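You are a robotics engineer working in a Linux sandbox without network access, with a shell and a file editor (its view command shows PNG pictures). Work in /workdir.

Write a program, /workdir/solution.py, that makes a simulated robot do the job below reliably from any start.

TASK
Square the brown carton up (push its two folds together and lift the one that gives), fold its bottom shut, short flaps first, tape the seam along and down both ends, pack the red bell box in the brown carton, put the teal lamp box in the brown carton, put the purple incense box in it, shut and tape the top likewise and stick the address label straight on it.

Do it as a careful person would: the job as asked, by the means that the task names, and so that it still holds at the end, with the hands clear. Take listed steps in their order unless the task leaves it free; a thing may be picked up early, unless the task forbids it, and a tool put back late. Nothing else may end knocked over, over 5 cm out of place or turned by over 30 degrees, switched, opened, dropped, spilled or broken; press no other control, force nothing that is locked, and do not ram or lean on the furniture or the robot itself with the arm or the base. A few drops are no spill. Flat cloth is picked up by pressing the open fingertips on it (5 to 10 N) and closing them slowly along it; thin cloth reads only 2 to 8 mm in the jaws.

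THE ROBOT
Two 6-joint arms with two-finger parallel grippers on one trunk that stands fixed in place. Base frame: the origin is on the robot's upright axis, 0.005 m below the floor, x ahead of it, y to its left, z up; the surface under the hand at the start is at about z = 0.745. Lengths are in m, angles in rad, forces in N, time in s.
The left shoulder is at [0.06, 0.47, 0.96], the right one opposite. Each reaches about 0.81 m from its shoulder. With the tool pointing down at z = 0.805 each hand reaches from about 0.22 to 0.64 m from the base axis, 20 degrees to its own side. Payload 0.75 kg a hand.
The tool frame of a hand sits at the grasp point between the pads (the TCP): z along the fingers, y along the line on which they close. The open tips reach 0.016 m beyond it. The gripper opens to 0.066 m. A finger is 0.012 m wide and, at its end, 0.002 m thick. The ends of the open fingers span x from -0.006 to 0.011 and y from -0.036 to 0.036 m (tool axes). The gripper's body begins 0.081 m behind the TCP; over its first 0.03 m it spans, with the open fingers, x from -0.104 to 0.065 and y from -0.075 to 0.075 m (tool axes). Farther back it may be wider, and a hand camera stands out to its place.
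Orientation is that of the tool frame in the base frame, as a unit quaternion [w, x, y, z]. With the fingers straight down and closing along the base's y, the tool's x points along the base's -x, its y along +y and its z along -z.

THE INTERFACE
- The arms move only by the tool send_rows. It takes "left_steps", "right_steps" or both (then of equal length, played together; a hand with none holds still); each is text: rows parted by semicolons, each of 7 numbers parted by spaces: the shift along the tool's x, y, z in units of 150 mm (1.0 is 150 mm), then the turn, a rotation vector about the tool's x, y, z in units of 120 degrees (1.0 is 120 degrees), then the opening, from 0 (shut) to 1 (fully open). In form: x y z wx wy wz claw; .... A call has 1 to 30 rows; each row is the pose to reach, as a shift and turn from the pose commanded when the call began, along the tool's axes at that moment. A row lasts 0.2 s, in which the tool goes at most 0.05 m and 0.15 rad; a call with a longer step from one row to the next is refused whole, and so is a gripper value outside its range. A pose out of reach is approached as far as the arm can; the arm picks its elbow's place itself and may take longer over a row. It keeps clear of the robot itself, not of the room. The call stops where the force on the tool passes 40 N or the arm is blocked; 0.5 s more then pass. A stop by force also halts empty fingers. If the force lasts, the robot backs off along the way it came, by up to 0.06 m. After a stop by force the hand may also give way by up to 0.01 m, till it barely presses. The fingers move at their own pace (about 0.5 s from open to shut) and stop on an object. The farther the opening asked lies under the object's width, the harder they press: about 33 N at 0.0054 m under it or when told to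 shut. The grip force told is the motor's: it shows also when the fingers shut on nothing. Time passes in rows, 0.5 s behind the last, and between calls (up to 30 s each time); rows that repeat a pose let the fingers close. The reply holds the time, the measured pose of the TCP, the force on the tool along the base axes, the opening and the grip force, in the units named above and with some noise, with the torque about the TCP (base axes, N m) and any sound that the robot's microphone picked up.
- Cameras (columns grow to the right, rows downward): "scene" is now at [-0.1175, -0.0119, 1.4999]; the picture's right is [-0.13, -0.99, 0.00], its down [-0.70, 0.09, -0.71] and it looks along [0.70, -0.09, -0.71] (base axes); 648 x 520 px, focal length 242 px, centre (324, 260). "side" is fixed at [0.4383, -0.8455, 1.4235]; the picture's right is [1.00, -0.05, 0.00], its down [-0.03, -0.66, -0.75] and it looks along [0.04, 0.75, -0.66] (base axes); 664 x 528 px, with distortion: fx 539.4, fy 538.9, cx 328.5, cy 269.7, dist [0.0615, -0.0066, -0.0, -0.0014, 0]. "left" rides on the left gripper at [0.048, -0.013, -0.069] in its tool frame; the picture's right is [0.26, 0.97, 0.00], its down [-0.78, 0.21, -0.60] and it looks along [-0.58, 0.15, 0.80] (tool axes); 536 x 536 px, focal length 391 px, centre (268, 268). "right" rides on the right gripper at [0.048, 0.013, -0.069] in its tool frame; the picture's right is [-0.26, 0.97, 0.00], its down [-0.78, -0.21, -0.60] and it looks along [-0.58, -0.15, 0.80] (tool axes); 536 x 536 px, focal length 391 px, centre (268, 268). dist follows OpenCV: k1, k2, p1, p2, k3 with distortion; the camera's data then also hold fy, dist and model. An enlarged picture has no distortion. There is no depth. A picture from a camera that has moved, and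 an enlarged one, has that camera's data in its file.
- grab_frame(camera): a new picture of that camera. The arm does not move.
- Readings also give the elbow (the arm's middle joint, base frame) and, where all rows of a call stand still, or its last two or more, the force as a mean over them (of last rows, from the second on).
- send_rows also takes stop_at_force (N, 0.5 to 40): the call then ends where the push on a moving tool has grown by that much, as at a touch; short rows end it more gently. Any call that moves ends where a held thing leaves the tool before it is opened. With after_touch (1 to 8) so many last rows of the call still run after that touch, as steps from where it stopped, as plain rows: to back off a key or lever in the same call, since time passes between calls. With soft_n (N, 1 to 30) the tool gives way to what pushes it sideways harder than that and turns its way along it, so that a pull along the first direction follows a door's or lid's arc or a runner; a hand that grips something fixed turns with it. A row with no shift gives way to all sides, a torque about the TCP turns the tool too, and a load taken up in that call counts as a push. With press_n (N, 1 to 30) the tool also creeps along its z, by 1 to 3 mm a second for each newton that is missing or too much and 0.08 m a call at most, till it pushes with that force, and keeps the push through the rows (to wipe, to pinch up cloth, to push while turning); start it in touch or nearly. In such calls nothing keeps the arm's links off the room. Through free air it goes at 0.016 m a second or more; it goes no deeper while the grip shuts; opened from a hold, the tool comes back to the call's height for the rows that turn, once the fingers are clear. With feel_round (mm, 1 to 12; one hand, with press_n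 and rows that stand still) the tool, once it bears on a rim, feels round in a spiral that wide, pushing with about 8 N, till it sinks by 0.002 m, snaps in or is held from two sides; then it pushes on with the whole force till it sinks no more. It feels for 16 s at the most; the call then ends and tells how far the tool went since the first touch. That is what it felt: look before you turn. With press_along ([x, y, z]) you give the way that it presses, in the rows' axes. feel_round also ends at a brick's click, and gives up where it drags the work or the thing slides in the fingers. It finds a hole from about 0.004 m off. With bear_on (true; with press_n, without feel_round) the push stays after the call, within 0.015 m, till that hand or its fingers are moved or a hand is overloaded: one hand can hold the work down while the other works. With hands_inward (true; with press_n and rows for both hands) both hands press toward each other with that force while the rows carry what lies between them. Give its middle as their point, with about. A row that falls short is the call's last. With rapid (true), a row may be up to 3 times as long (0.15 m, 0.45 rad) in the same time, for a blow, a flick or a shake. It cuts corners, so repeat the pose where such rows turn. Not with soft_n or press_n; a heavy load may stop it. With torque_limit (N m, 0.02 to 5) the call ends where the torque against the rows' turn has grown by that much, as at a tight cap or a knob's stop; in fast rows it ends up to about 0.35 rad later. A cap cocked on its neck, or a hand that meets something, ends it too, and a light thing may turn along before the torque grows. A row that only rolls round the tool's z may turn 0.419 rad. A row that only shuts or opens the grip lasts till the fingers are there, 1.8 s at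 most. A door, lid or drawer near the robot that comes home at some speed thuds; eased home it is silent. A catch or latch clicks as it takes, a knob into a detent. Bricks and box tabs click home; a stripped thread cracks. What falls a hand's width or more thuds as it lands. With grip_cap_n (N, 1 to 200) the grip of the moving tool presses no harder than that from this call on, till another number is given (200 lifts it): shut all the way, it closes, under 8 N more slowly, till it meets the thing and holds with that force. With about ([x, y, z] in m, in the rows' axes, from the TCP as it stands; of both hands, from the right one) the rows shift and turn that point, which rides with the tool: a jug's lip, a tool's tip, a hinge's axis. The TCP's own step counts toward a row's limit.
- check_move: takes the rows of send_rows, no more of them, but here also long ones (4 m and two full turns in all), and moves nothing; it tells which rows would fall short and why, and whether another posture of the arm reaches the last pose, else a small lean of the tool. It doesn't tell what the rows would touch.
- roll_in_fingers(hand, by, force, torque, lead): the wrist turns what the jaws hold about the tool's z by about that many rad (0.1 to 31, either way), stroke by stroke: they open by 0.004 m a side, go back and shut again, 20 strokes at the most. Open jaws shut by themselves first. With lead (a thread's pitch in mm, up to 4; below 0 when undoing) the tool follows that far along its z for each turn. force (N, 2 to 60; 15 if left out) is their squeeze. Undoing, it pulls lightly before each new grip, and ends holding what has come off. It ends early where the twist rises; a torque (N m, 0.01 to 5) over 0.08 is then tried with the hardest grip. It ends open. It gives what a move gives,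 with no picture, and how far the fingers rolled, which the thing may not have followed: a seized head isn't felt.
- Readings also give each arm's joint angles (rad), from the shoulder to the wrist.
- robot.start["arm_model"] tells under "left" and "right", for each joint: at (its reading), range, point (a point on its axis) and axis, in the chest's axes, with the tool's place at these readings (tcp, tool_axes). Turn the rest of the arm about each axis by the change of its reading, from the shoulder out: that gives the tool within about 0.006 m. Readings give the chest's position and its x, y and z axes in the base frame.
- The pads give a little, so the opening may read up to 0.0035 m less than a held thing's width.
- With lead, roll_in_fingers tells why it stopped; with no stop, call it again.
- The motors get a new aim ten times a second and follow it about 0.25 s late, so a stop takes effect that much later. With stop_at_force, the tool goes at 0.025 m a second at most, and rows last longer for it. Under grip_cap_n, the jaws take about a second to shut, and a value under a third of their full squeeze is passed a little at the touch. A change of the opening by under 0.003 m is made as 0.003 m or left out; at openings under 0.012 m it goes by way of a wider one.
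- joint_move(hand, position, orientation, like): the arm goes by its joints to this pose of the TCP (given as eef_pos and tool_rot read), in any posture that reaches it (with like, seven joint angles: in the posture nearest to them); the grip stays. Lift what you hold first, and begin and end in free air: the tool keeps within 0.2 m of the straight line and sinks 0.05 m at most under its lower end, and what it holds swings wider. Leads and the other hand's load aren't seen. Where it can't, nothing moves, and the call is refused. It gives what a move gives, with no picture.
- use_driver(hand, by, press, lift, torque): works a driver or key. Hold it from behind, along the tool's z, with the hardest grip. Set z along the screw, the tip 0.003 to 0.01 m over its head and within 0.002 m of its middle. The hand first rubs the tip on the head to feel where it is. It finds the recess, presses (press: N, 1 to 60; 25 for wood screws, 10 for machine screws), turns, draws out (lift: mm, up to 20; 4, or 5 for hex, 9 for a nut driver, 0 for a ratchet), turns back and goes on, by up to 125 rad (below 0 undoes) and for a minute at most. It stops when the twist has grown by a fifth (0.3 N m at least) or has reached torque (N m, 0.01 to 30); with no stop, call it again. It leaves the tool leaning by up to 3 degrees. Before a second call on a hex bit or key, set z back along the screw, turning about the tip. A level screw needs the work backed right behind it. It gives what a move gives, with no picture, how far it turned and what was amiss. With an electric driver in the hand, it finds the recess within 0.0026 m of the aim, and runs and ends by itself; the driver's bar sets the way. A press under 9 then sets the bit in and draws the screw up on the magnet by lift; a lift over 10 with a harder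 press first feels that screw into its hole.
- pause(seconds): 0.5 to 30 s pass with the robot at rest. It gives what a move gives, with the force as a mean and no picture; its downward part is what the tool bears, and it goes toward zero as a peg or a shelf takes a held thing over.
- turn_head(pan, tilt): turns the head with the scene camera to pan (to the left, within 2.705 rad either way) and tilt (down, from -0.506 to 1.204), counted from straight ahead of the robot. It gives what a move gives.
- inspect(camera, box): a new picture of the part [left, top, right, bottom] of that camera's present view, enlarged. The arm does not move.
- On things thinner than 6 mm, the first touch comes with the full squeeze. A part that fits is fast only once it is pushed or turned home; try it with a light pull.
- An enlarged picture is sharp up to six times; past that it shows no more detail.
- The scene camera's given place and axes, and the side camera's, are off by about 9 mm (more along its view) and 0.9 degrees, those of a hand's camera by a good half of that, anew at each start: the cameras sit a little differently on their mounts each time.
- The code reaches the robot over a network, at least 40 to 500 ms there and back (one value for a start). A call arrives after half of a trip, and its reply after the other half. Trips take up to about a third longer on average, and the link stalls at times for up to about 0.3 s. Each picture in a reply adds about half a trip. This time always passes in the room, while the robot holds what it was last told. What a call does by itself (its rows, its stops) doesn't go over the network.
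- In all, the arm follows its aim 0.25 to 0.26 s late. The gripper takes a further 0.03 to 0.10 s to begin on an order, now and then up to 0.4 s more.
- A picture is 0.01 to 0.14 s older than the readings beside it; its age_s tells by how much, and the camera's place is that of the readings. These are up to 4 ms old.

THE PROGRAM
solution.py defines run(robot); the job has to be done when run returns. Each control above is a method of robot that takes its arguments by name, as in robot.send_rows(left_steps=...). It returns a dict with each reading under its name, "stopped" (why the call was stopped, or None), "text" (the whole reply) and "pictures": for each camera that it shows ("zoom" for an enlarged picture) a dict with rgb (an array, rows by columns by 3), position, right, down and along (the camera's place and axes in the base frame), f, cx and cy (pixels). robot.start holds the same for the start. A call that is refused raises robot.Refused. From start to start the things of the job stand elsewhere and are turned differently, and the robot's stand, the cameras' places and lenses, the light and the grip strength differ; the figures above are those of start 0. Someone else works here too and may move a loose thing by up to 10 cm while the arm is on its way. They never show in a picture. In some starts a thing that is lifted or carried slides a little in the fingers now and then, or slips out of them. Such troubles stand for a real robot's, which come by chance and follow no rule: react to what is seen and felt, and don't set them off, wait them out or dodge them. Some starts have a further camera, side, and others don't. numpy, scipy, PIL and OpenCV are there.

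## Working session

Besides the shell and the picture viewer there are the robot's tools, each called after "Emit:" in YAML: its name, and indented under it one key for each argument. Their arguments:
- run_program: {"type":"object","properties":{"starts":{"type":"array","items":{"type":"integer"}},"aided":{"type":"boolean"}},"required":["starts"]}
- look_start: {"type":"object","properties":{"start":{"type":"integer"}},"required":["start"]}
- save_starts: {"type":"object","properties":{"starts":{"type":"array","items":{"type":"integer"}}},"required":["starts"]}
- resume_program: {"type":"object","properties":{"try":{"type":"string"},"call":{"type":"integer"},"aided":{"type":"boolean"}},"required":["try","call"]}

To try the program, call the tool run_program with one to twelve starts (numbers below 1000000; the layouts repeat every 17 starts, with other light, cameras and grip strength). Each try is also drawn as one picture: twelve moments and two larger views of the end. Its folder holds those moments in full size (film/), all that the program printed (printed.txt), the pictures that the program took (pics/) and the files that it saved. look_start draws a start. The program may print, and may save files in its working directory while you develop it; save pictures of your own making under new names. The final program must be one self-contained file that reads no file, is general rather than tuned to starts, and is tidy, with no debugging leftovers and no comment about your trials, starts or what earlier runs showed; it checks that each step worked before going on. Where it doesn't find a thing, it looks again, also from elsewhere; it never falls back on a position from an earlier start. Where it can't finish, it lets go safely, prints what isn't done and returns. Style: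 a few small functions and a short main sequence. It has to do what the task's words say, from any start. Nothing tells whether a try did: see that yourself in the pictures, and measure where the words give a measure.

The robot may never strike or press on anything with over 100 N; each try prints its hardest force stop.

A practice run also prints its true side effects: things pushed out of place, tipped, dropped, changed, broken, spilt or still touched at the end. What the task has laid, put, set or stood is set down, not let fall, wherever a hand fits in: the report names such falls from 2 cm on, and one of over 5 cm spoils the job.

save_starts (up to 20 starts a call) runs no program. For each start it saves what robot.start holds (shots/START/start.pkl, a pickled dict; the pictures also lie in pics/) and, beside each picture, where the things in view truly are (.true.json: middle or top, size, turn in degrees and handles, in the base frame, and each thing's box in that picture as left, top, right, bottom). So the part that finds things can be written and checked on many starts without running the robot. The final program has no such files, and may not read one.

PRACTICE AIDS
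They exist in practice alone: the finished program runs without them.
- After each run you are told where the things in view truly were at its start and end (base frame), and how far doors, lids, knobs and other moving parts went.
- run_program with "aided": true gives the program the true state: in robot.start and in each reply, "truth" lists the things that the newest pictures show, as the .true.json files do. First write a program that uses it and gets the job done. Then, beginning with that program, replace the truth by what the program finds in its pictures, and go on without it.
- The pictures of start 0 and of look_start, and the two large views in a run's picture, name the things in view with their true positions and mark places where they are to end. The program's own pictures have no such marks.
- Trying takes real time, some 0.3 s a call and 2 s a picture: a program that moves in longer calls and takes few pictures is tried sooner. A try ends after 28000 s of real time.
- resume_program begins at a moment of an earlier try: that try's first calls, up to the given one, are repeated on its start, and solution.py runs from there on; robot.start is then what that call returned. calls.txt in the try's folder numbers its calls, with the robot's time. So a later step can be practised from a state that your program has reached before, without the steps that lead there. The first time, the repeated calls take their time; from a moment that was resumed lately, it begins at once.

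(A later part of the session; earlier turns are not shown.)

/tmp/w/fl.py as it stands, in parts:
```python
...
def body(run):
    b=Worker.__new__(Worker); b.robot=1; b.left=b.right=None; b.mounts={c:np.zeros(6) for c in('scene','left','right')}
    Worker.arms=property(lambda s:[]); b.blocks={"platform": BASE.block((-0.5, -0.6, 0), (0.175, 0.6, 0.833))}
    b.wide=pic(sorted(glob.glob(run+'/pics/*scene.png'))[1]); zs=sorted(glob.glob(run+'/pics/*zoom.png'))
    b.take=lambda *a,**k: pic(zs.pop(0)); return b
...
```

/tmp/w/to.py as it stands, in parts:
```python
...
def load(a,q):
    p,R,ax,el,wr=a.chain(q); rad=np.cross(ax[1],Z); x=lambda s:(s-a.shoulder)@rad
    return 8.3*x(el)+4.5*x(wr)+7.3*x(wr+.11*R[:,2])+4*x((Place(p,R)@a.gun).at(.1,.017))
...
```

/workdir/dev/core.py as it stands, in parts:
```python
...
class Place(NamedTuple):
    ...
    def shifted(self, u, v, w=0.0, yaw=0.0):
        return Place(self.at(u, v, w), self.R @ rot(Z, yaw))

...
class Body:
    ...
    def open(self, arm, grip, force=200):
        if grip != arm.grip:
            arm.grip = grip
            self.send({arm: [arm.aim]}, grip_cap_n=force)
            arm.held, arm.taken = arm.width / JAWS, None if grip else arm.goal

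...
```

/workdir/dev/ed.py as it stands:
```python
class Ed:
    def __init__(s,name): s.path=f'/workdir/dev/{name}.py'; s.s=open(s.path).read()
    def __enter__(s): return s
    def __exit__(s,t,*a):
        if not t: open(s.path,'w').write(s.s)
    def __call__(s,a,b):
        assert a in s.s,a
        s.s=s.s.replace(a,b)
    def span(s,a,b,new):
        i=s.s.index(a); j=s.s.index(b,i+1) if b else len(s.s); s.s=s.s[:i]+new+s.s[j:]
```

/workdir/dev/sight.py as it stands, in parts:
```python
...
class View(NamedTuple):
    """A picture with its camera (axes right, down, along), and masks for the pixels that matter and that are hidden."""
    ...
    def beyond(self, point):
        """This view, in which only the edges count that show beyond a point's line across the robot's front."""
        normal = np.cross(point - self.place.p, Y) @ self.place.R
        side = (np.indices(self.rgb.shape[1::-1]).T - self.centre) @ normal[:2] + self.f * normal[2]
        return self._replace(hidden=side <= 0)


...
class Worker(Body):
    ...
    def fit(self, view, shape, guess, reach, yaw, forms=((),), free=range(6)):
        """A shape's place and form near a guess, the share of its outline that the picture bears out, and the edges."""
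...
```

View /workdir/pics/m.png

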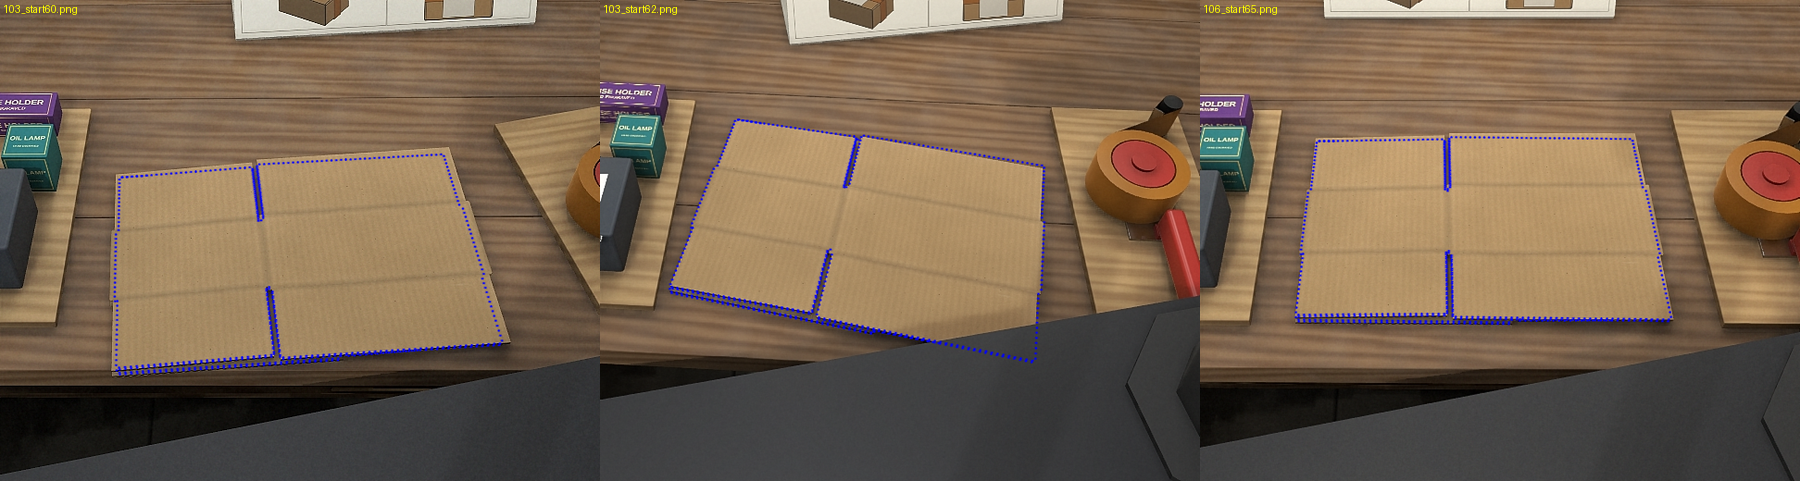

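```bash
cd /workdir && cat > /tmp/w/fl4.py <<'EOF'
import sys; sys.path.insert(0,'/tmp/w')
from fl import *
D=pickle.load(open('/tmp/w/fl.pkl','rb'))
for run,(v,g) in list(D.items())[int(sys.argv[1])::2]:
    b=body(run); v=View(*v[:4]).beyond(BASE.at(0.197,0,0.833))
    o=[]
    for free in [(0,1,5),(0,1,2,5)]:
        (P,),s,_=b.fit(v,flat_shape,g,.11,30,free=free); o+=[(P.p*1000).round().astype(int),round(s,2)]
    print(run[5:],*o)
EOF
export OMP_NUM_THREADS=1; python3 /tmp/w/fl4.py 0 > /tmp/w/a.txt & python3 /tmp/w/fl4.py 1 > /tmp/w/b.txt; wait; cat /tmp/w/a.txt /tmp/w/b.txt | sort
```

```text
103_start51 [ 421 -140  745] 0.62 [ 416 -139  753] 0.79
103_start52 [421 -96 736] 0.82 [422 -96 733] 0.85
103_start53 [ 501 -119  743] 0.86 [ 500 -119  745] 0.84
103_start54 [432 -81 714] 0.81 [432 -81 713] 0.81
103_start55 [ 430 -134  734] 0.85 [ 431 -134  733] 0.83
103_start56 [416 -93 740] 0.7 [413 -93 743] 0.81
103_start57 [ 425 -115  749] 0.84 [ 423 -114  750] 0.9
103_start58 [ 459 -118  744] 0.59 [ 453 -118  753] 0.81
103_start59 [ 439 -109  755] 0.78 [ 445 -110  744] 0.75
103_start60 [ 433 -111  720] 0.59 [ 418 -107  746] 0.73
103_start61 [ 408 -143  738] 0.76 [ 407 -143  739] 0.75
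103_start62 [ 410 -114  748] 0.77 [ 412 -114  745] 0.82
106_start63 [ 382 -239  733] 0.63 [ 376 -235  745] 0.75
106_start64 [ 402 -183  748] 0.79 [ 400 -183  752] 0.76
106_start65 [ 477 -133  741] 0.58 [ 470 -131  753] 0.72
106_start66 [ 466 -148  750] 0.8 [ 467 -148  747] 0.84
106_start67 [ 330 -188  728] 0.89 [ 330 -188  728] 0.89
106_start68 [ 413 -135  735] 0.69 [ 408 -134  741] 0.8
106_start69 [ 423 -203  750] 0.64 [ 420 -202  755] 0.79
106_start70 [ 488 -135  733] 0.75 [ 485 -134  738] 0.78
106_start71 [431 -75 741] 0.89 [431 -75 741] 0.87
106_start72 [ 429 -122  747] 0.8 [ 432 -122  745] 0.7
106_start73 [415 -93 736] 0.62 [410 -93 743] 0.82
106_start74 [ 433 -116  723] 0.84 [ 432 -115  726] 0.83
107_start65 [ 477 -133  741] 0.59 [ 470 -131  753] 0.72
107_start67 [ 330 -188  728] 0.88 [ 330 -188  728] 0.88
107_start72 [ 429 -122  747] 0.79 [ 432 -122  745] 0.68
```

```bash
cd /workdir && python3 - <<'EOF'
import sys; sys.path.insert(0,'/workdir/dev')
from ed import *
with Ed('stages') as e:
    e('board.shifted(0.275, -0.035), 0.11, 30)','board.shifted(0.275, -0.035), 0.11, 30, free=(0, 1, 2, 5))')
EOF
cat dev/core.py | sed -n 60,505p
```

```text
    u = property(lambda self: self.R[:, 0])
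    v = property(lambda self: self.R[:, 1])

    def at(self, u, v, w=0.0):
        return self.p + self.R @ [u, v, w]

    def shifted(self, u, v, w=0.0, yaw=0.0):
        return Place(self.at(u, v, w), self.R @ rot(Z, yaw))

    def turned(self, axis, degrees):
        return Place(self.p, self.R @ rot(axis, degrees))

    def nudged(self, change):
        """This place shifted and turned (by a rotation vector) along its own axes."""
        return Place(self.at(*change[:3]), self.R @ turn(change[3:]))

    def __matmul__(self, inner):
        return Place(self.at(*inner.p), self.R @ inner.R)

    def within(self, outer):
        return Place((self.p - outer.p) @ outer.R, outer.R.T @ self.R)

    def block(self, low, high):
        """The block that spans low to high in this place's axes."""
        return self.at(*np.add(low, high) / 2), self.R, np.subtract(high, low) / 2


BASE = Place(np.zeros(3), np.eye(3))


def clearance(centres, radii, blocks):
    """The least gap between balls (by rows of a path) and blocks."""
    middles, axes, halves = map(np.array, zip(*blocks))
    outside = np.abs(np.einsum("nkbi,bij->nkbj", centres[:, :, None] - middles, axes)) - halves
    gaps = norm(np.maximum(outside, 0)) + np.minimum(outside.max(axis=-1), 0)
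    return (gaps - radii[:, None]).min(axis=(1, 2))


# ---------------------------------------------------------------- arms

UPPER, FORE, HAND = np.array([0.06, 0, 0.3]), 0.3, 0.1997
TOOL = np.array([[0, 0, 1], [0, 1, 0], [-1, 0, 0.0]])
LOWEST = np.array([-3.054, -1.815, 0.035, -3.054, -1.832, -3.054])
HIGHEST = np.array([3.054, 1.221, 3.106, 3.054, 2.199, 3.054])
NEAREST, FARTHEST = 0.135, 0.599
PARKED = np.array([0.2, -0.2, 1.6, 0, 1.1, 0])
JAWS = 0.066
FAST, STEADY, SLOW = 0.025, 0.012, 0.006
# A joint comes to rest off its command by its sag (linear in the levers of elbow,
# wrist, hand and camera) and by its friction, which grows with that sag.
SAG = np.array([[0, 0, 0, 0], [0.0334, -0.0033, 0.0276, -0.0035], [0, -0.0027, 0.028, -0.0077],
                [0, 0, 0.0728, 0.0118], [0, 0, 0.0233, 0.0118], [0, 0, 0, 0.025]])
BIAS = np.array([0, 0.0078, -0.0025, 0, 0, 0])
FRICTION = np.array([0.0028, 0.0107, 0.0053, 0.0032, 0.0043, 0.0038])
LOAD_FRICTION = np.array([0, 0.593, 0.384, 0, 0, 0])
STIFFNESS = np.array([170, 170, 300, 60, 150, 18.0])
# The hand as balls (x, y, z, radius) in the tool's axes: fingers, rail, cameras, wrist.
HAND_BALLS = np.array(
    [[x, side * y, z, r] for x, y, z, r in [(0.003, 0.002, 0.012, 0.005), (0.003, 0.008, -0.012, 0.012),
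                                            (-0.008, 0.016, -0.045, 0.013), (0.016, 0.016, -0.045, 0.013),
                                            (-0.008, 0.063, -0.088, 0.014), (0.013, 0.063, -0.088, 0.014),
                                            (0.003, 0.025, -0.095, 0.025)] for side in (1, -1)]
    + [[0.054, 0.015, -0.08, 0.013], [0.054, -0.015, -0.08, 0.013], [-0.08, 0, -0.105, 0.026],
       [-0.045, 0, -0.115, 0.025], [0, 0, -0.135, 0.035], [0, 0, -0.2, 0.04]])


class Way(NamedTuple):
    """A waypoint: true tool pose, opening on the way there, force to press with and metres a row."""
    p: np.ndarray
    R: np.ndarray
    grip: float
    pace: float = FAST
    push: np.ndarray = np.zeros(3)

    def moved(self, shift, pace=FAST):
        return Way(self.p + shift, self.R, self.grip, pace)


def tips(point, R, grip, pace=FAST, push=np.zeros(3), finger=0):
    """The waypoint that puts the fingertips' middle (or one finger, +1 or -1) on a point."""
    return Way(point - R @ [0.003, finger * grip * JAWS / 2, 0.016], R, grip, pace, push)


def rows_between(a, b):
    return int(np.ceil(max(norm(b.p - a.p) / b.pace, norm(rotvec(a.R.T @ b.R)) / (0.04 + 4 * b.pace), 1e-6)))


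def between(a, b, rows):
    """Places, axes and pushes from waypoint a (left out) to b."""
    share = np.arange(1, rows + 1)[:, None] / rows
    return a.p + share * (b.p - a.p), a.R @ turn(share * rotvec(a.R.T @ b.R)), a.push + share * (b.push - a.push)


class Arm:
    """One arm: its true pose, and the commands that bring it to a true pose."""
    shoulder = property(lambda self: self.stand + [0.06, 0.47 * self.side, 0.96])

    def __init__(self, name, reply):
        self.name = name
        self.side = 1 if name == "left" else -1
        self.signs = np.array([-self.side, 1, 1, -self.side, 1, -self.side])
        self.offsets, self.stand = np.zeros(6), np.zeros(3)
        self.weight, self.load, self.taken = 0.0, np.zeros((0, 4)), None
        self.grip = self.held = min(1.0, reply[name + "_width"] / JAWS)
        self.read(reply)
        self.halt()

    def read(self, reply):
        w, x, y, z = reply[self.name + "_tool_rot"]
        self.told = Place(self.stand + reply[self.name + "_eef_pos"], Rotation.from_quat([x, y, z, w]).as_matrix())
        self.q = np.delete(reply[self.name + "_joint angles"], 2) * self.signs
        if abs(self.q[4]) > 0.1:
            self.q = self.angles(self.told.p[None], self.told.R[None], self.q)[0]
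        self.width, self.squeeze = reply[self.name + "_width"], reply[self.name + "_grip_force"]
        self.force = np.array(reply[self.name + "_wrist_force"])

    def halt(self):
        """Aim at staying where the arm is."""
        self.target, self.heading = self.q + self.offsets, np.zeros(6)
        self.aim, = self.commands(self.target[None], np.zeros((1, 3)))

    def reach(self, p, R):
        return norm(p - HAND * R[..., 2] - self.shoulder)

    @property
    def pose(self):
        return Place(*self.chain(self.q + self.offsets)[:2])

    @property
    def lag(self):
        return self.pose.p - self.goal.p

    @property
    def goal(self):
        return Way(*self.chain(self.target)[:2], self.grip, FAST, self.push)

    def chain(self, q):
        """Tool place and axes, each joint's axis, the elbow and the wrist at joint angles q."""
        q = np.moveaxis(q, -1, 0)[..., None]
        waist = turn(q[0] * Z)
        elbow = self.shoulder + waist @ turn(q[1] * Y) @ UPPER
        fore = waist @ turn((q[1] + q[2] - np.pi / 2) * Y)
        wrist = elbow + FORE * fore[..., 0]
        rolled = fore @ turn(q[3] * X)
        hand = rolled @ turn(q[4] * Y) @ turn(q[5] * X)
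        axes = [waist[..., 2], waist[..., 1], waist[..., 1], fore[..., 0], rolled[..., 1], hand[..., 0]]
        return wrist + HAND * hand[..., 0], hand @ TOOL, np.stack(axes, axis=-2), elbow, wrist

    def angles(self, p, R, before):
        """The joint angles along a path of tool poses, going on from the angles before."""
        wrist = p - HAND * R[..., 2] - self.shoulder
        upper, bend = norm(UPPER), np.arctan2(UPPER[0], UPPER[2])
        far = np.clip(norm(wrist), 0.02, upper + FORE - 1e-6)
        waist = np.arctan2(wrist[:, 1], wrist[:, 0])
        lift = np.arctan2(norm(wrist[:, :2]), wrist[:, 2]) - bend
        lift -= np.arccos((upper ** 2 + far ** 2 - FORE ** 2) / (2 * upper * far))
        elbow = np.pi + bend - np.arccos((upper ** 2 + FORE ** 2 - far ** 2) / (2 * upper * FORE))
        M = turn(np.outer(np.pi / 2 - lift - elbow, Y)) @ turn(np.outer(-waist, Z)) @ R @ TOOL.T
        plain = np.arctan2(M[:, 1, 0], -M[:, 2, 0])
        roll = np.unwrap(np.r_[before[3], plain], period=np.pi)[1:]
        tilt = np.arccos(np.clip(M[:, 0, 0], -1, 1)) * np.cos(roll - plain)
        spin = np.unwrap(np.r_[before[5], np.arctan2(M[:, 0, 1], M[:, 0, 2]) + roll - plain])[1:]
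        return np.column_stack([waist, lift, elbow, roll, tilt, spin])

    def room(self, p, R, q, planning=True):
        """How far a path stays from the ends of the arm's reach and joints, in metres (a radian as 0.1)."""
        reach, motors = self.reach(p, R), q - self.offsets
        jerk = planning * np.abs(np.diff(q, axis=0, prepend=q[:1])).max()
        return min((FARTHEST - 0.01 * self.weight - reach.max()) / (1 + 0.5 * self.weight), reach.min() - NEAREST, 0.1 * (0.9 - jerk),
                   0.1 * np.minimum(motors - LOWEST, HIGHEST - motors).min() - 0.003)

    def posture(self, ways):
        """The joint angles at the first waypoint from which the arm follows them all best."""
        parts = [between(a, b, rows_between(a, b)) for a, b in zip(ways[:1] + ways, ways)]
        p, R, _ = map(np.concatenate, zip(*parts))
        paths = [self.angles(p, R, [0, 0, 0, roll, 0, 0]) for roll in (-np.pi / 2, np.pi / 2)]
        return max(paths, key=lambda q: min(self.room(p, R, q), 0.02) - 0.001 * norm(q[0] - self.target))[0]

    def balls(self, q, loaded=True):
        """Balls round the hand, its load and the forearm along a joint path."""
        p, R, _, elbow, wrist = self.chain(q)
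        balls = np.vstack([HAND_BALLS, self.load[:None if loaded else 0]])
        balls[:8, 1] += np.sign(balls[:8, 1]) * self.grip * JAWS / 2
        forearm = wrist[:, None] + np.linspace(0.2, 1, 5)[:, None] * (elbow - wrist)[:, None]
        return np.hstack([p[:, None] + balls[:, :3] @ R.transpose(0, 2, 1), forearm]), np.r_[balls[:, 3], [0.035] * 5]

    def commands(self, q, push):
        """The poses to ask for so that the true joints follow q and the tool presses with push."""
        p, R, axes, elbow, wrist = self.chain(q)
        shoulder = np.broadcast_to(self.shoulder, p.shape)
        joints = np.stack([shoulder, shoulder, elbow, wrist, wrist, wrist], axis=1)
        levers = [spot[:, None] - joints for spot in (elbow, wrist, wrist + 0.1 * R[..., 2])] + [-0.1 * R[:, None, :, 0]]
        sag = sum(share * np.cross(lever, axes)[..., 2] for share, lever in zip(SAG.T, levers))
        effort = (np.cross(axes, p[:, None] - joints) * (push + self.weight * Z)[:, None]).sum(axis=-1) / STIFFNESS
        headings = []
        for change in np.diff(q, axis=0, prepend=self.target[None]):
            self.heading = np.clip(self.heading + change / 0.002, -1, 1)
            headings.append(self.heading)
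        self.target, self.push = q[-1], push[-1]
        friction = np.array(headings) * (FRICTION + LOAD_FRICTION * np.abs(sag))
        asked = np.clip(q - self.offsets - sag - BIAS + effort + friction, LOWEST + 0.005, HIGHEST - 0.005)
        return list(map(Place, *self.chain(asked)[:2]))


class Body:
    """The robot with both arms. Without a robot it only rehearses and notes the room that it had."""
    arms = property(lambda self: (self.left, self.right))

    def __init__(self, robot):
        self.robot = robot
        self.left, self.right = Arm("left", robot.start), Arm("right", robot.start)
        self.blocks = {"platform": BASE.block((-0.5, -0.6, 0), (0.175, 0.6, 0.833)),
                       "mast": BASE.block((-0.3, -0.1, 0), (-0.06, 0.1, 1.6)),
                       "left shoulder": BASE.block((0, 0.41, 0), (0.12, 0.53, 0.98)),
                       "right shoulder": BASE.block((0, -0.53, 0), (0.12, -0.41, 0.98))}
        self.work = []
        self.room, self.heard = np.inf, []

    def call(self, control, **arguments):
        reply = getattr(self.robot, control)(**arguments)
        self.heard += re.findall(r"\b(?:rip|snap)\b", reply["text"])
        if "left_eef_pos" in reply:
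            self.left.read(reply)
            self.right.read(reply)
        return reply

    def check(self, holds, trouble):
        if self.robot and not holds:
            raise Failed(trouble)

    def forget(self, *names):
        self.blocks = {name: block for name, block in self.blocks.items() if name not in names}

    def other(self, arm):
        return self.left if arm is self.right else self.right

    def rehearse(self, step, *arguments):
        """The least room, in metres, that the arms would have in a step; below zero it cannot be done."""
        double = copy.copy(self)
        double.robot, double.room, double.blocks = None, np.inf, dict(self.blocks)
        double.left, double.right = copy.copy(self.left), copy.copy(self.right)
        with suppress(Failed):
            step(double, *arguments)
        return double.room

    def choose(self, step, options, ample=0.012):
        """The first of the options that leaves ample room in a step, or else the one that leaves most."""
        best, widest = None, -0.003
        for option in options:
            room = self.rehearse(step, option)
            if room > widest:
                best, widest = option, room
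            if widest > ample:
                break
        if best is None:
            self.room = -1
            raise Failed("there is no place where the arms can work")
        return best

    def best(self, step, options, ample=0.012):
        return step(self, self.choose(step, options, ample))

    def insist(self, arm, step, *arguments):
        """Do a step. Where a thing slips or the hand is stopped, let go, draw back and begin it again."""
        for _ in range(3 if self.robot else 0):
            with suppress(Failed):
                return step(self, *arguments)
            self.withdraw(arm)
        return step(self, *arguments)

    def withdraw(self, arm):
        """Put what the hand still holds back where it was taken, let go and park."""
        if arm.taken and arm.width > 0.002:
            with suppress(Failed):
                self.go(arm, arm.taken.moved(max(0, arm.goal.p[2] - arm.taken.p[2]) * Z, STEADY), arm.taken.moved(0, SLOW))
        arm.weight, arm.load = 0.0, np.zeros((0, 4))
        self.open(arm, min(1, max(arm.grip, arm.held) + 0.2))
        with suppress(Failed):
            self.go(arm, arm.goal.moved(0.04 * (Z - arm.goal.R[:, 2]), STEADY))
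        self.park(arm)

    def gaps(self, arm, q, working=False):
        """How far an arm stays from the things and the other arm along a joint path. At work its fingers may touch."""
        centres, radii = arm.balls(q)
        centres, radii, work = (centres[:, 4:], radii[4:], []) if working else (centres, radii, self.work)
        others, sizes = self.other(arm).balls(self.other(arm).target[None])
        apart = norm(centres[:, :, None] - others) - radii[:, None] - sizes
        return np.minimum(apart.min(axis=(1, 2)), clearance(centres, radii, [*self.blocks.values(), *work]))

    def route(self, arm, last):
        """A joint path to the angles last that keeps off the things, the work and the other arm."""
        first, chance = arm.target, np.random.default_rng(0)
        vias = first + np.sort(chance.random((1500, 2, 6)), axis=1) * (last - first)
        vias += chance.normal(size=(1500, 2, 6)) * chance.random((1500, 1, 1)) * [0.4, 0.7, 0.7, 0.2, 0.5, 0]
        vias = np.clip(vias, LOWEST + 0.2, HIGHEST - 0.2)
        plans = [np.array([first, last])] + [np.array([first, *via, last]) for via in vias]
        ends = self.gaps(arm, plans[0])
        paces = np.array([0.06, 0.06, 0.07, 0.11, 0.11, 0.13])
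        best, widest = None, -np.inf
        for plan in sorted(plans, key=lambda plan: norm(np.diff(plan, axis=0) / paces).sum()):
            q = np.vstack([np.linspace(a, b, int(norm((b - a) / paces)) + 2)[1:] for a, b in zip(plan, plan[1:])])
            rows = np.arange(len(q))
            wanted = np.minimum(0.03, np.minimum(ends[0] + 0.003 * rows, ends[1] + 0.003 * rows[::-1]) - 0.002)
            spare = min((self.gaps(arm, q) - wanted).min(), arm.room(*arm.chain(q)[:2], q) + 0.003)
            if spare > widest:
                best, widest = q, spare
            if spare >= 0:
                break
        if widest < -0.015:
            raise Failed(f"the {arm.name} arm finds no free way")
        return best

    def enter(self, arm, ways):
        """Go through free air to the first waypoint, in a posture that suits the others too."""
        last = arm.posture(ways)
        self.open(arm, ways[0].grip)
        self.allow(arm, ways[0].p[None], ways[0].R[None], last[None])
        self.swing(arm, last)

    def visit(self, arm, ways):
        self.enter(arm, ways)
        self.go(arm, *ways)

    def enter_both(self, pairs):
        for arm, *ways in zip(self.arms, *pairs):
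            self.enter(arm, ways)

    def park(self, arm):
        self.swing(arm, PARKED * [-arm.side, 1, 1, 1, 1, 1])

    def swing(self, arm, last):
        for _ in range(3 if self.robot else 0):
            self.turn_joints(arm, self.route(arm, last))
            self.settle(arm)
            if np.abs(arm.q + arm.offsets - last).max() < 0.5:
                break
            arm.halt()
            self.settle(arm)
        self.check(norm(arm.pose.p - arm.chain(last)[0]) < 0.04, f"the {arm.name} hand does not get to its work")
        arm.target = arm.target if self.robot else last

    def turn_joints(self, arm, q):
        self.send({arm: arm.commands(q, np.zeros((len(q), 3)))})

    def settle(self, arm, stopped=False):
        """Bring the motors to their aim by a joint move, since rows count from a command that drifts and that a stop resets."""
        x, y, z, w = Rotation.from_matrix(arm.aim.R).as_quat().tolist()
        with suppress(self.robot.Refused):
            stopped = self.call("joint_move", hand=arm.name, position=(arm.aim.p - arm.stand).tolist(), orientation=[w, x, y, z],
                                like=np.insert(arm.q * arm.signs, 2, 0).tolist())["stopped"]
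        arm.aim = arm.told if stopped else arm.aim

    def allow(self, arm, p, R, q):
        self.check(arm.room(p, R, q, planning=False) > -0.012, f"the {arm.name} hand cannot reach its work")
        if not self.robot:
            gap = self.gaps(arm, q, working=True).min()
            self.room = min(self.room, arm.room(p, R, q), max(gap, gap / 4))
            if self.room < -0.003:
                raise Failed("there is no room")

    def move(self, ways):
        """Lead the arms together through their lists of waypoints; the jaws change while they stand."""
        parts, last = {arm: [] for arm in ways}, {arm: arm.goal for arm in ways}
        for ends in zip(*ways.values()):
            ends = dict(zip(ways, ends))
            for arm, end in ends.items():
                if end.grip != arm.grip:
                    self.follow(parts)
                    self.open(arm, end.grip)
            rows = max(rows_between(last[arm], ends[arm]) for arm in ways)
            for arm in ways:
                parts[arm].append(between(last[arm], ends[arm], rows))
            last = ends
        self.follow(parts)

    def go(self, arm, *ways):
        self.move({arm: ways})

    def together(self, pairs):
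        self.move(dict(zip(self.arms, zip(*pairs))))

    def follow(self, parts):
        commands = {}
        for arm in filter(parts.get, parts):
            p, R, push = map(np.concatenate, zip(*parts[arm]))
            q = arm.angles(p, R, arm.target)
            self.allow(arm, p, R, q)
            commands[arm], parts[arm] = arm.commands(q, push), []
        if commands:
            self.send(commands)

    def open(self, arm, grip, force=200):
        if grip != arm.grip:
            arm.grip = grip
            self.send({arm: [arm.aim]}, grip_cap_n=force)
            arm.held, arm.taken = arm.width / JAWS, None if grip else arm.goal

    def wait(self, seconds):
        if self.robot:
            self.call("pause", seconds=seconds)

    def send(self, commands, **options):
        """Send the arms' commanded poses, leaving out a few that are out of reach.

        Friction reads as force, most in a stretched arm, so a stop or two are gone past.
        """
        rows, stops = cut_rows(commands) if self.robot else [], 0
        for arm in [] if self.robot else commands:
            arm.q = arm.target - arm.offsets
        while rows:
            for arm, poses in zip(commands, zip(*rows[:30])):
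                numbers = [np.r_[(p - arm.aim.p) @ arm.aim.R / 0.15, np.degrees(rotvec(arm.aim.R.T @ R)) / 120, arm.grip]
                           for p, R in poses]
                options[arm.name + "_steps"] = ";".join(" ".join(f"{x:.5f}" for x in row) for row in numbers)
            reply = self.call("send_rows", **options)
            stopped = reply["stopped"] or "".join(re.findall("out of reach.*", reply["text"]))
            done, short = int((re.findall(r"row (\d+)", stopped) or [30])[0]), "out of reach" in stopped
            for arm, *poses in zip(commands, *rows[:done - short]):
                arm.aim = [arm.aim, *poses][-1]
            if stopped:
                stops += 1
                stretched = any(arm.name in stopped and arm.reach(*arm.pose) > 0.45 for arm in self.arms)
                patience = 6 if short or "grip_cap_n" in options else (1 + 2 * stretched) * ("force" in stopped)
                self.recover(commands if stops > patience else [])
            rows = cut_rows(dict(zip(commands, zip(*rows[done:])))) if stopped else rows[done:]

    def recover(self, blocked):
        for arm in blocked:
            arm.halt()
        for arm in self.arms:
            self.settle(arm, stopped=True)
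        self.check(not blocked, "a hand was stopped on its way")


def cut_rows(commands):
    """The arms' commanded poses in rows that the robot takes, and in short ones where an arm is nearly stretched."""
    def length(arm, a, b):
        stretch = abs(arm.reach(*a) - arm.reach(*b)) / max(0.002, 0.15 * (0.575 - 0.008 * arm.weight - arm.reach(*a)))
        return max(norm(b.p - a.p) / 0.048, norm(rotvec(a.R.T @ b.R)) / 0.147, stretch)

    rows, last = [], [arm.aim for arm in commands]
    for poses in zip(*commands.values()):
        n = 1 + int(max(map(length, commands, last, poses)))
        rows += zip(*[map(Place, *between(Way(*a, 0), Way(*b, 0), n)[:2]) for a, b in zip(last, poses)])
        last = poses
    return rows
```

Emit:
run_program:
  starts: [6,38,65,67,72,74]
  aided: true

```text
start 6: the program ran to its end; ended at 904 s after 285 calls; force stops 0; side effects: none; picture: runs/108_start6/film.png
truly, at the start (base frame, m): brown carton middle [0.436, -0.104, 0.739], turned -94.0 degrees; red bell box middle [0.556, 0.175, 0.787], turned -97.0 degrees; brown carton inside top [0.392, -0.101, 0.826], turned -94.0 degrees; teal lamp box middle [0.545, 0.076, 0.779], turned -97.0 degrees; purple incense box middle [0.635, 0.115, 0.767], turned -97.0 degrees; address label middle [0.411, 0.141, 0.824], turned -97.0 degrees; brown carton front bottom flap middle [0.343, -0.098, 0.739], turned to 0.0 degrees (shut 90.0, open 0.0); brown carton left bottom flap middle [0.349, -0.063, 0.746], turned to 0.0 degrees (shut 90.0, open 0.0); brown carton left wall middle [0.439, -0.069, 0.746], turned to 2.0 degrees (shut 90.0, open 0.0); brown carton back bottom flap middle [0.331, -0.267, 0.749], turned to 0.0 degrees (shut 90.0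, open 0.0); brown carton back wall middle [0.425, -0.274, 0.749], turned to 178.0 degrees (shut 90.0, open 0.0); label feeder middle [0.437, 0.138, 0.787], turned -97.0 degrees; brown carton front top flap middle [0.53, -0.111, 0.739], turned to 0.0 degrees (shut 90.0, open 0.0); brown carton left top flap middle [0.528, -0.075, 0.746], turned to 0.0 degrees (shut 90.0, open 0.0); brown carton back top flap middle [0.518, -0.28, 0.749], turned to 0.0 degrees (shut 90.0, open 0.0); order board middle [0.506, 0.13, 0.743], turned -97.0 degrees
truly, at the end (base frame, m): brown carton middle [0.322, -0.178, 0.874], turned -73.0 degrees; red bell box middle [0.556, 0.175, 0.787], turned -97.0 degrees; brown carton inside top [0.405, -0.152, 0.918], turned -73.0 degrees; teal lamp box middle [0.544, 0.076, 0.779], turned -97.0 degrees; purple incense box middle [0.635, 0.116, 0.767], turned -97.0 degrees; address label middle [0.411, 0.142, 0.824], turned -97.0 degrees; red tape gun middle [0.508, -0.522, 0.778], turned 4.0 degrees; tape gun board middle [0.537, -0.525, 0.743], turned -92.0 degrees; brown carton front bottom flap middle [0.363, -0.165, 0.924], turned to 90.2 degrees (shut 90.0, open 0.0); brown carton front top flap middle [0.323, -0.178, 0.78], turned to 0.9 degrees (shut 90.0, open 0.0); brown carton back bottom flap middle [0.448, -0.145, 0.924], turned to 90.3 degrees (shut 90.0, open 0.0); brown carton back wall middle [0.49, -0.132, 0.874], turned to 92.3 degrees (shut 90.0, open 0.0); brown carton back top flap middle [0.49, -0.132, 0.78], turned to -0.5 degrees (shut 90.0, open 0.0)
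truly, parts that move: brown carton front bottom flap turns from 90 (shut) to 0 (open) degrees: 0 at the start, -0.6 to 90.3 on the way, 90.2 at the end; brown carton left bottom flap turns from 90 (shut) to 0 (open) degrees: 0 at the start, 0 to 107.4 on the way, 90 at the end; brown carton left wall turns from 90 (shut) to 0 (open) degrees: 2 at the start, 2 to 135 on the way, 87.7 at the end; brown carton back bottom flap turns from 90 (shut) to 0 (open) degrees: 0 at the start, -1.2 to 90.3 on the way, 90.3 at the end; brown carton back wall turns from 90 (shut) to 0 (open) degrees: 178 at the start, 45 to 178 on the way, 92.3 at the end; brown carton front top flap turns from 90 (shut) to 0 (open) degrees: 0 at the start, -0.7 to 1.9 on the way, 0.9 at the end; brown carton left top flap turns from 90 (shut) to 0 (open) degrees: 0 at the start, 0 to 0 on the way, -0 at the end; brown carton back top flap turns from 90 (shut) to 0 (open) degrees: 0 at the start, -0.5 to 2.1 on the way, -0.5 at the end

start 38: the program ran to its end; ended at 1740 s after 525 calls; force stops 0; side effects: none; picture: runs/108_start38/film.png
truly, at the start (base frame, m): brown carton middle [0.423, -0.133, 0.735], turned -80.0 degrees; red bell box middle [0.485, 0.208, 0.783], turned -87.0 degrees; brown carton inside top [0.379, -0.14, 0.822], turned -80.0 degrees; teal lamp box middle [0.49, 0.108, 0.775], turned -87.0 degrees; purple incense box middle [0.572, 0.163, 0.763], turned -87.0 degrees; address label middle [0.348, 0.15, 0.82], turned -87.0 degrees; label feeder middle [0.374, 0.152, 0.783], turned -87.0 degrees; brown carton left bottom flap middle [0.329, -0.114, 0.742], turned to 0.0 degrees (shut 90.0, open 0.0); brown carton front bottom flap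 middle [0.331, -0.149, 0.735], turned to 0.0 degrees (shut 90.0, open 0.0); brown carton left wall middle [0.417, -0.098, 0.742], turned to 2.0 degrees (shut 90.0, open 0.0); order board middle [0.443, 0.156, 0.739], turned -87.0 degrees; brown carton back bottom flap middle [0.36, -0.316, 0.745], turned to 0.0 degrees (shut 90.0, open 0.0); brown carton left top flap middle [0.506, -0.083, 0.742], turned to 0.0 degrees (shut 90.0, open 0.0); brown carton front top flap middle [0.516, -0.117, 0.735], turned to 0.0 degrees (shut 90.0, open 0.0); brown carton back wall middle [0.452, -0.3, 0.745], turned to 178.0 degrees (shut 90.0, open 0.0); brown carton right bottom flap middle [0.37, -0.35, 0.738], turned to -0.0 degrees (shut 90.0, open 0.0)
truly, at the end (base frame, m): brown carton middle [0.484, -0.106, 0.786], turned -69.0 degrees; red bell box middle [0.438, -0.066, 0.778], turned -68.0 degrees; brown carton inside top [0.402, -0.136, 0.741], turned -69.0 degrees; teal lamp box middle [0.46, -0.125, 0.767], turned -69.0 degrees; purple incense box middle [0.36, -0.122, 0.758], turned -68.0 degrees; address label middle [0.358, -0.143, 0.838], turned -159.0 degrees; brown carton right top flap middle [0.43, -0.213, 0.832], turned to 90.0 degrees (shut 90.0, open 0.0); brown carton right wall middle [0.446, -0.253, 0.786], turned to 88.1 degrees (shut 90.0, open 0.0); brown carton back top flap middle [0.363, -0.157, 0.836], turned to 90.2 degrees (shut 90.0, open 0.0); brown carton front top flap middle [0.443, -0.121, 0.836], turned to 90.2 degrees (shut 90.0, open 0.0); red tape gun middle [0.54, -0.589, 0.774], turned 26.0 degrees
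truly, parts that move: brown carton left bottom flap turns from 90 (shut) to 0 (open) degrees: 0 at the start, 0 to 105.7 on the way, 89.7 at the end; brown carton front bottom flap turns from 90 (shut) to 0 (open) degrees: 0 at the start, -1 to 90.3 on the way, 90 at the end; brown carton left wall turns from 90 (shut) to 0 (open) degrees: 2 at the start, 2 to 135 on the way, 88.1 at the end; brown carton back bottom flap turns from 90 (shut) to 0 (open) degrees: 0 at the start, -2 to 90.3 on the way, 90 at the end; brown carton left top flap turns from 90 (shut) to 0 (open) degrees: 0 at the start, 0 to 100.5 on the way, 90 at the end; brown carton front top flap turns from 90 (shut) to 0 (open) degrees: 0 at the start, -0.9 to 90.3 on the way, 90.2 at the end; brown carton back wall turns from 90 (shut) to 0 (open) degrees: 178 at the start, 45 to 178 on the way, 91.9 at the end; brown carton right bottom flap turns from 90 (shut) to 0 (open) degrees: -0 at the start, -0 to 148.7 on the way, 89.7 at the end

start 65: the program ran to its end; ended at 1462 s after 530 calls; force stops 0; side effects: none; picture: runs/108_start65/film.png
truly, at the start (base frame, m): brown carton middle [0.45, -0.121, 0.742], turned -102.0 degrees; red bell box middle [0.581, 0.173, 0.79], turned -102.0 degrees; brown carton inside top [0.407, -0.111, 0.829], turned -102.0 degrees; teal lamp box middle [0.559, 0.075, 0.782], turned -102.0 degrees; purple incense box middle [0.653, 0.106, 0.77], turned -102.0 degrees; address label middle [0.433, 0.154, 0.828], turned -102.0 degrees; brown carton front bottom flap middle [0.359, -0.101, 0.742], turned to 0.0 degrees (shut 90.0, open 0.0); brown carton left bottom flap middle [0.37, -0.068, 0.749], turned to 0.0 degrees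 (shut 90.0, open 0.0); brown carton back bottom flap middle [0.323, -0.267, 0.752], turned to 0.0 degrees (shut 90.0, open 0.0); brown carton left wall middle [0.458, -0.087, 0.749], turned to 2.0 degrees (shut 90.0, open 0.0); brown carton back wall middle [0.414, -0.287, 0.752], turned to 178.0 degrees (shut 90.0, open 0.0); brown carton front top flap middle [0.542, -0.141, 0.742], turned to 0.0 degrees (shut 90.0, open 0.0); brown carton left top flap middle [0.546, -0.106, 0.749], turned to 0.0 degrees (shut 90.0, open 0.0); label feeder middle [0.459, 0.148, 0.79], turned -102.0 degrees; brown carton back top flap middle [0.506, -0.307, 0.752], turned to 0.0 degrees (shut 90.0, open 0.0); order board middle [0.526, 0.134, 0.746], turned -102.0 degrees
truly, at the end (base frame, m): brown carton middle [0.321, -0.184, 0.877], turned -69.0 degrees; red bell box middle [0.581, 0.173, 0.79], turned -102.0 degrees; brown carton inside top [0.402, -0.154, 0.922], turned -69.0 degrees; teal lamp box middle [0.559, 0.075, 0.782], turned -102.0 degrees; purple incense box middle [0.653, 0.106, 0.77], turned -102.0 degrees; address label middle [0.433, 0.154, 0.828], turned -102.0 degrees; red tape gun middle [0.341, -0.519, 0.781], turned 1.0 degrees; tape gun board middle [0.38, -0.54, 0.746], turned -102.0 degrees; brown carton front top flap middle [0.322, -0.184, 0.783], turned to 0.7 degrees (shut 90.0, open 0.0); brown carton front bottom flap middle [0.361, -0.169, 0.927], turned to 90.2 degrees (shut 90.0, open 0.0); brown carton back bottom flap middle [0.445, -0.144, 0.927], turned to 90.3 degrees (shut 90.0, open 0.0); label feeder middle [0.459, 0.148, 0.79], turned -102.0 degrees
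truly, parts that move: brown carton front bottom flap turns from 90 (shut) to 0 (open) degrees: 0 at the start, -0.7 to 90.3 on the way, 90.2 at the end; brown carton left bottom flap turns from 90 (shut) to 0 (open) degrees: 0 at the start, 0 to 109.8 on the way, 90 at the end; brown carton back bottom flap turns from 90 (shut) to 0 (open) degrees: 0 at the start, -1.7 to 90.3 on the way, 90.3 at the end; brown carton left wall turns from 90 (shut) to 0 (open) degrees: 2 at the start, 2 to 135 on the way, 88 at the end; brown carton back wall turns from 90 (shut) to 0 (open) degrees: 178 at the start, 45 to 178 on the way, 92 at the end; brown carton front top flap turns from 90 (shut) to 0 (open) degrees: 0 at the start, 0 to 2 on the way, 0.7 at the end; brown carton left top flap turns from 90 (shut) to 0 (open) degrees: 0 at the start, -0.2 to 0 on the way, -0.2 at the end; brown carton back top flap turns from 90 (shut) to 0 (open) degrees: 0 at the start, -1.1 to 3.3 on the way, -0.7 at the end

start 67: the program ran to its end; ended at 687 s after 212 calls; force stops 0; side effects: none; picture: runs/108_start67/film.png
truly, at the start (base frame, m): brown carton middle [0.333, -0.19, 0.735], turned -94.0 degrees; red bell box middle [0.463, 0.121, 0.782], turned -95.0 degrees; brown carton inside top [0.289, -0.187, 0.821], turned -94.0 degrees; teal lamp box middle [0.456, 0.022, 0.775], turned -95.0 degrees; purple incense box middle [0.544, 0.065, 0.763], turned -95.0 degrees; address label middle [0.32, 0.083, 0.82], turned -95.0 degrees; label feeder middle [0.346, 0.081, 0.782], turned -95.0 degrees; brown carton left top flap middle [0.426, -0.162, 0.742], turned to 0.0 degrees (shut 90.0, open 0.0); brown carton front top flap middle [0.427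, -0.197, 0.735], turned to 0.0 degrees (shut 90.0, open 0.0); brown carton left wall middle [0.336, -0.155, 0.742], turned to 2.0 degrees (shut 90.0, open 0.0); brown carton back top flap middle [0.415, -0.367, 0.745], turned to 0.0 degrees (shut 90.0, open 0.0); brown carton back wall middle [0.321, -0.36, 0.745], turned to 178.0 degrees (shut 90.0, open 0.0); order board middle [0.415, 0.075, 0.739], turned -95.0 degrees; brown carton left bottom flap middle [0.246, -0.149, 0.742], turned to 0.0 degrees (shut 90.0, open 0.0); brown carton front bottom flap middle [0.24, -0.184, 0.735], turned to 0.0 degrees (shut 90.0, open 0.0); brown carton right top flap middle [0.408, -0.401, 0.738], turned to -0.0 degrees (shut 90.0, open 0.0)
truly, at the end (base frame, m): brown carton middle [0.385, -0.307, 0.735], turned -107.0 degrees; red bell box middle [0.463, 0.121, 0.782], turned -95.0 degrees; brown carton inside top [0.342, -0.294, 0.821], turned -107.0 degrees; teal lamp box middle [0.456, 0.022, 0.775], turned -95.0 degrees; purple incense box middle [0.544, 0.065, 0.763], turned -95.0 degrees; address label middle [0.32, 0.083, 0.82], turned -95.0 degrees; brown carton back top flap middle [0.435, -0.462, 0.845], turned to 0.3 degrees (shut 90.0, open 0.0); brown carton back wall middle [0.345, -0.434, 0.845], turned to 141.2 degrees (shut 90.0, open 0.0); brown carton back bottom flap middle [0.256, -0.406, 0.845], turned to 0.1 degrees (shut 90.0, open 0.0); brown carton left top flap middle [0.487, -0.282, 0.791], turned to 0.1 degrees (shut 90.0, open 0.0); brown carton right top flap middle [0.415, -0.513, 0.788], turned to -0.1 degrees (shut 90.0, open 0.0); brown carton left wall middle [0.401, -0.255, 0.791], turned to 38.8 degrees (shut 90.0, open 0.0);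 lantern parts board middle [0.818, -0.338, 1.354], turned -95.0 degrees; brown carton right wall middle [0.329, -0.486, 0.789], turned to 38.8 degrees (shut 90.0, open 0.0); brown carton front top flap middle [0.474, -0.335, 0.735], turned to 0.6 degrees (shut 90.0, open 0.0); brown carton left bottom flap middle [0.315, -0.229, 0.791], turned to 1.6 degrees (shut 90.0, open 0.0)
truly, parts that move: brown carton left top flap turns from 90 (shut) to 0 (open) degrees: 0 at the start, 0 to 0.1 on the way, 0.1 at the end; brown carton front top flap turns from 90 (shut) to 0 (open) degrees: 0 at the start, 0 to 1.3 on the way, 0.6 at the end; brown carton left wall turns from 90 (shut) to 0 (open) degrees: 2 at the start, 2 to 123.4 on the way, 38.8 at the end; brown carton back top flap turns from 90 (shut) to 0 (open) degrees: 0 at the start, 0 to 0.3 on the way, 0.3 at the end; brown carton back wall turns from 90 (shut) to 0 (open) degrees: 178 at the start, 56.6 to 178 on the way, 141.2 at the end; brown carton left bottom flap turns from 90 (shut) to 0 (open) degrees: 0 at the start, 0 to 1.6 on the way, 1.6 at the end; brown carton front bottom flap turns from 90 (shut) to 0 (open) degrees: 0 at the start, 0 to 0.8 on the way, 0.3 at the end; brown carton right top flap turns from 90 (shut) to 0 (open) degrees: -0 at the start, -0.1 to -0 on the way, -0.1 at the end

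start 72: the program ran to its end; ended at 1848 s after 631 calls; force stops 0; side effects: order gun is still touched; carton back bottom is still touched; carton front bottom is still touched; picture: runs/108_start72/film.png
truly, at the start (base frame, m): brown carton middle [0.423, -0.133, 0.733], turned -80.0 degrees; red bell box middle [0.485, 0.208, 0.781], turned -87.0 degrees; brown carton inside top [0.379, -0.14, 0.82], turned -80.0 degrees; teal lamp box middle [0.49, 0.108, 0.773], turned -87.0 degrees; purple incense box middle [0.572, 0.163, 0.761], turned -87.0 degrees; address label middle [0.348, 0.15, 0.819], turned -87.0 degrees; label feeder middle [0.374, 0.152, 0.781], turned -87.0 degrees; order board middle [0.442, 0.156, 0.737], turned -87.0 degrees; brown carton left bottom flap middle [0.329, -0.113, 0.74], turned to 0.0 degrees (shut 90.0, open 0.0); brown carton front bottom flap middle [0.331, -0.149, 0.733], turned to 0.0 degrees (shut 90.0, open 0.0); brown carton left wall middle [0.417, -0.098, 0.74], turned to 2.0 degrees (shut 90.0, open 0.0); brown carton left top flap middle [0.506, -0.083, 0.74], turned to 0.0 degrees (shut 90.0, open 0.0); brown carton back bottom flap middle [0.36, -0.316, 0.743], turned to 0.0 degrees (shut 90.0, open 0.0); brown carton front top flap middle [0.516, -0.117, 0.733], turned to 0.0 degrees (shut 90.0, open 0.0); brown carton back wall middle [0.452, -0.3, 0.743], turned to 178.0 degrees (shut 90.0, open 0.0); brown carton right bottom flap middle [0.37, -0.35, 0.736], turned to -0.0 degrees (shut 90.0, open 0.0)
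truly, at the end (base frame, m): brown carton middle [0.35, -0.25, 0.868], turned -68.0 degrees; red bell box middle [0.485, 0.208, 0.781], turned -87.0 degrees; brown carton inside top [0.43, -0.217, 0.912], turned -68.0 degrees; teal lamp box middle [0.49, 0.108, 0.773], turned -87.0 degrees; purple incense box middle [0.572, 0.163, 0.761], turned -87.0 degrees; address label middle [0.348, 0.15, 0.819], turned -87.0 degrees; brown carton left bottom flap middle [0.4, -0.145, 0.915], turned to 90.0 degrees (shut 90.0, open 0.0); brown carton left wall middle [0.384, -0.105, 0.868], turned to 89.3 degrees (shut 90.0, open 0.0); brown carton front bottom flap middle [0.39, -0.233, 0.918], turned to 90.2 degrees (shut 90.0, open 0.0); brown carton back bottom flap middle [0.471, -0.202, 0.918], turned to 90.3 degrees (shut 90.0, open 0.0); red tape gun middle [0.51, -0.45, 1.075], turned 29.0 degrees; brown carton back wall middle [0.511, -0.186, 0.868], turned to 90.7 degrees (shut 90.0, open 0.0); brown carton right bottom flap middle [0.461, -0.29, 0.915], turned to 90.0 degrees (shut 90.0, open 0.0); brown carton left top flap middle [0.384, -0.105, 0.778], turned to -0.0 degrees (shut 90.0, open 0.0); brown carton front top flap middle [0.35, -0.249, 0.774], turned to 0.8 degrees (shut 90.0, open 0.0); brown carton back top flap middle [0.512, -0.186, 0.774], turned to -0.4 degrees (shut 90.0, open 0.0)
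truly, parts that move: brown carton left bottom flap turns from 90 (shut) to 0 (open) degrees: 0 at the start, 0 to 107.5 on the way, 90 at the end; brown carton front bottom flap turns from 90 (shut) to 0 (open) degrees: 0 at the start, -1.5 to 90.3 on the way, 90.2 at the end; brown carton left wall turns from 90 (shut) to 0 (open) degrees: 2 at the start, 2 to 135 on the way, 89.3 at the end; brown carton left top flap turns from 90 (shut) to 0 (open) degrees: 0 at the start, 0 to 0 on the way, -0 at the end; brown carton back bottom flap turns from 90 (shut) to 0 (open) degrees: 0 at the start, -3 to 90.3 on the way, 90.3 at the end; brown carton front top flap turns from 90 (shut) to 0 (open) degrees: 0 at the start, -0.8 to 1.4 on the way, 0.8 at the end; brown carton back wall turns from 90 (shut) to 0 (open) degrees: 178 at the start, 45 to 178 on the way, 90.7 at the end; brown carton right bottom flap turns from 90 (shut) to 0 (open) degrees: -0 at the start, -0 to 147.8 on the way, 90 at the end

start 74: the program ran to its end; ended at 916 s after 281 calls; force stops 0; side effects: none; picture: runs/108_start74/film.png
truly, at the start (base frame, m): brown carton middle [0.436, -0.104, 0.737], turned -94.0 degrees; red bell box middle [0.556, 0.175, 0.784], turned -97.0 degrees; brown carton inside top [0.392, -0.101, 0.823], turned -94.0 degrees; teal lamp box middle [0.545, 0.075, 0.777], turned -97.0 degrees; purple incense box middle [0.635, 0.115, 0.765], turned -97.0 degrees; address label middle [0.411, 0.141, 0.822], turned -97.0 degrees; brown carton back wall middle [0.425, -0.274, 0.746], turned to 178.0 degrees (shut 90.0, open 0.0); brown carton back bottom flap middle [0.331, -0.267, 0.746], turned to 0.0 degrees (shut 90.0,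 open 0.0); brown carton back top flap middle [0.518, -0.28, 0.746], turned to 0.0 degrees (shut 90.0, open 0.0); brown carton left wall middle [0.439, -0.069, 0.744], turned to 2.0 degrees (shut 90.0, open 0.0); brown carton front bottom flap middle [0.343, -0.098, 0.737], turned to 0.0 degrees (shut 90.0, open 0.0); brown carton front top flap middle [0.53, -0.111, 0.737], turned to 0.0 degrees (shut 90.0, open 0.0); brown carton left bottom flap middle [0.349, -0.063, 0.744], turned to 0.0 degrees (shut 90.0, open 0.0); brown carton left top flap middle [0.528, -0.076, 0.744], turned to 0.0 degrees (shut 90.0, open 0.0); label feeder middle [0.437, 0.138, 0.784], turned -97.0 degrees; order board middle [0.506, 0.13, 0.741], turned -97.0 degrees
truly, at the end (base frame, m): brown carton middle [0.321, -0.179, 0.871], turned -71.0 degrees; red bell box middle [0.556, 0.175, 0.784], turned -97.0 degrees; brown carton inside top [0.404, -0.151, 0.916], turned -71.0 degrees; teal lamp box middle [0.544, 0.076, 0.777], turned -97.0 degrees; purple incense box middle [0.635, 0.115, 0.765], turned -97.0 degrees; address label middle [0.411, 0.141, 0.822], turned -97.0 degrees; red tape gun middle [0.506, -0.524, 0.776], turned 6.0 degrees; tape gun board middle [0.537, -0.525, 0.741], turned -92.0 degrees; brown carton front bottom flap middle [0.362, -0.165, 0.922], turned to 90.2 degrees (shut 90.0, open 0.0); brown carton front top flap middle [0.322, -0.178, 0.778], turned to 1.1 degrees (shut 90.0, open 0.0); brown carton back bottom flap middle [0.447, -0.143, 0.922], turned to 90.3 degrees (shut 90.0, open 0.0); brown carton back wall middle [0.488, -0.129, 0.871], turned to 92.2 degrees (shut 90.0, open 0.0); brown carton back top flap middle [0.488, -0.129, 0.778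], turned to 0.1 degrees (shut 90.0, open 0.0)
truly, parts that move: brown carton back wall turns from 90 (shut) to 0 (open) degrees: 178 at the start, 45 to 178 on the way, 92.2 at the end; brown carton back bottom flap turns from 90 (shut) to 0 (open) degrees: 0 at the start, -1.1 to 90.3 on the way, 90.3 at the end; brown carton back top flap turns from 90 (shut) to 0 (open) degrees: 0 at the start, -0.1 to 5.4 on the way, 0.1 at the end; brown carton left wall turns from 90 (shut) to 0 (open) degrees: 2 at the start, 2 to 135 on the way, 87.8 at the end; brown carton front bottom flap turns from 90 (shut) to 0 (open) degrees: 0 at the start, -1.4 to 90.3 on the way, 90.2 at the end; brown carton front top flap turns from 90 (shut) to 0 (open) degrees: 0 at the start, -0.7 to 1.8 on the way, 1.1 at the end; brown carton left bottom flap turns from 90 (shut) to 0 (open) degrees: 0 at the start, 0 to 105.1 on the way, 90 at the end; brown carton left top flap turns from 90 (shut) to 0 (open) degrees: 0 at the start, -1.4 to 0 on the way, -1.2 at the end
```

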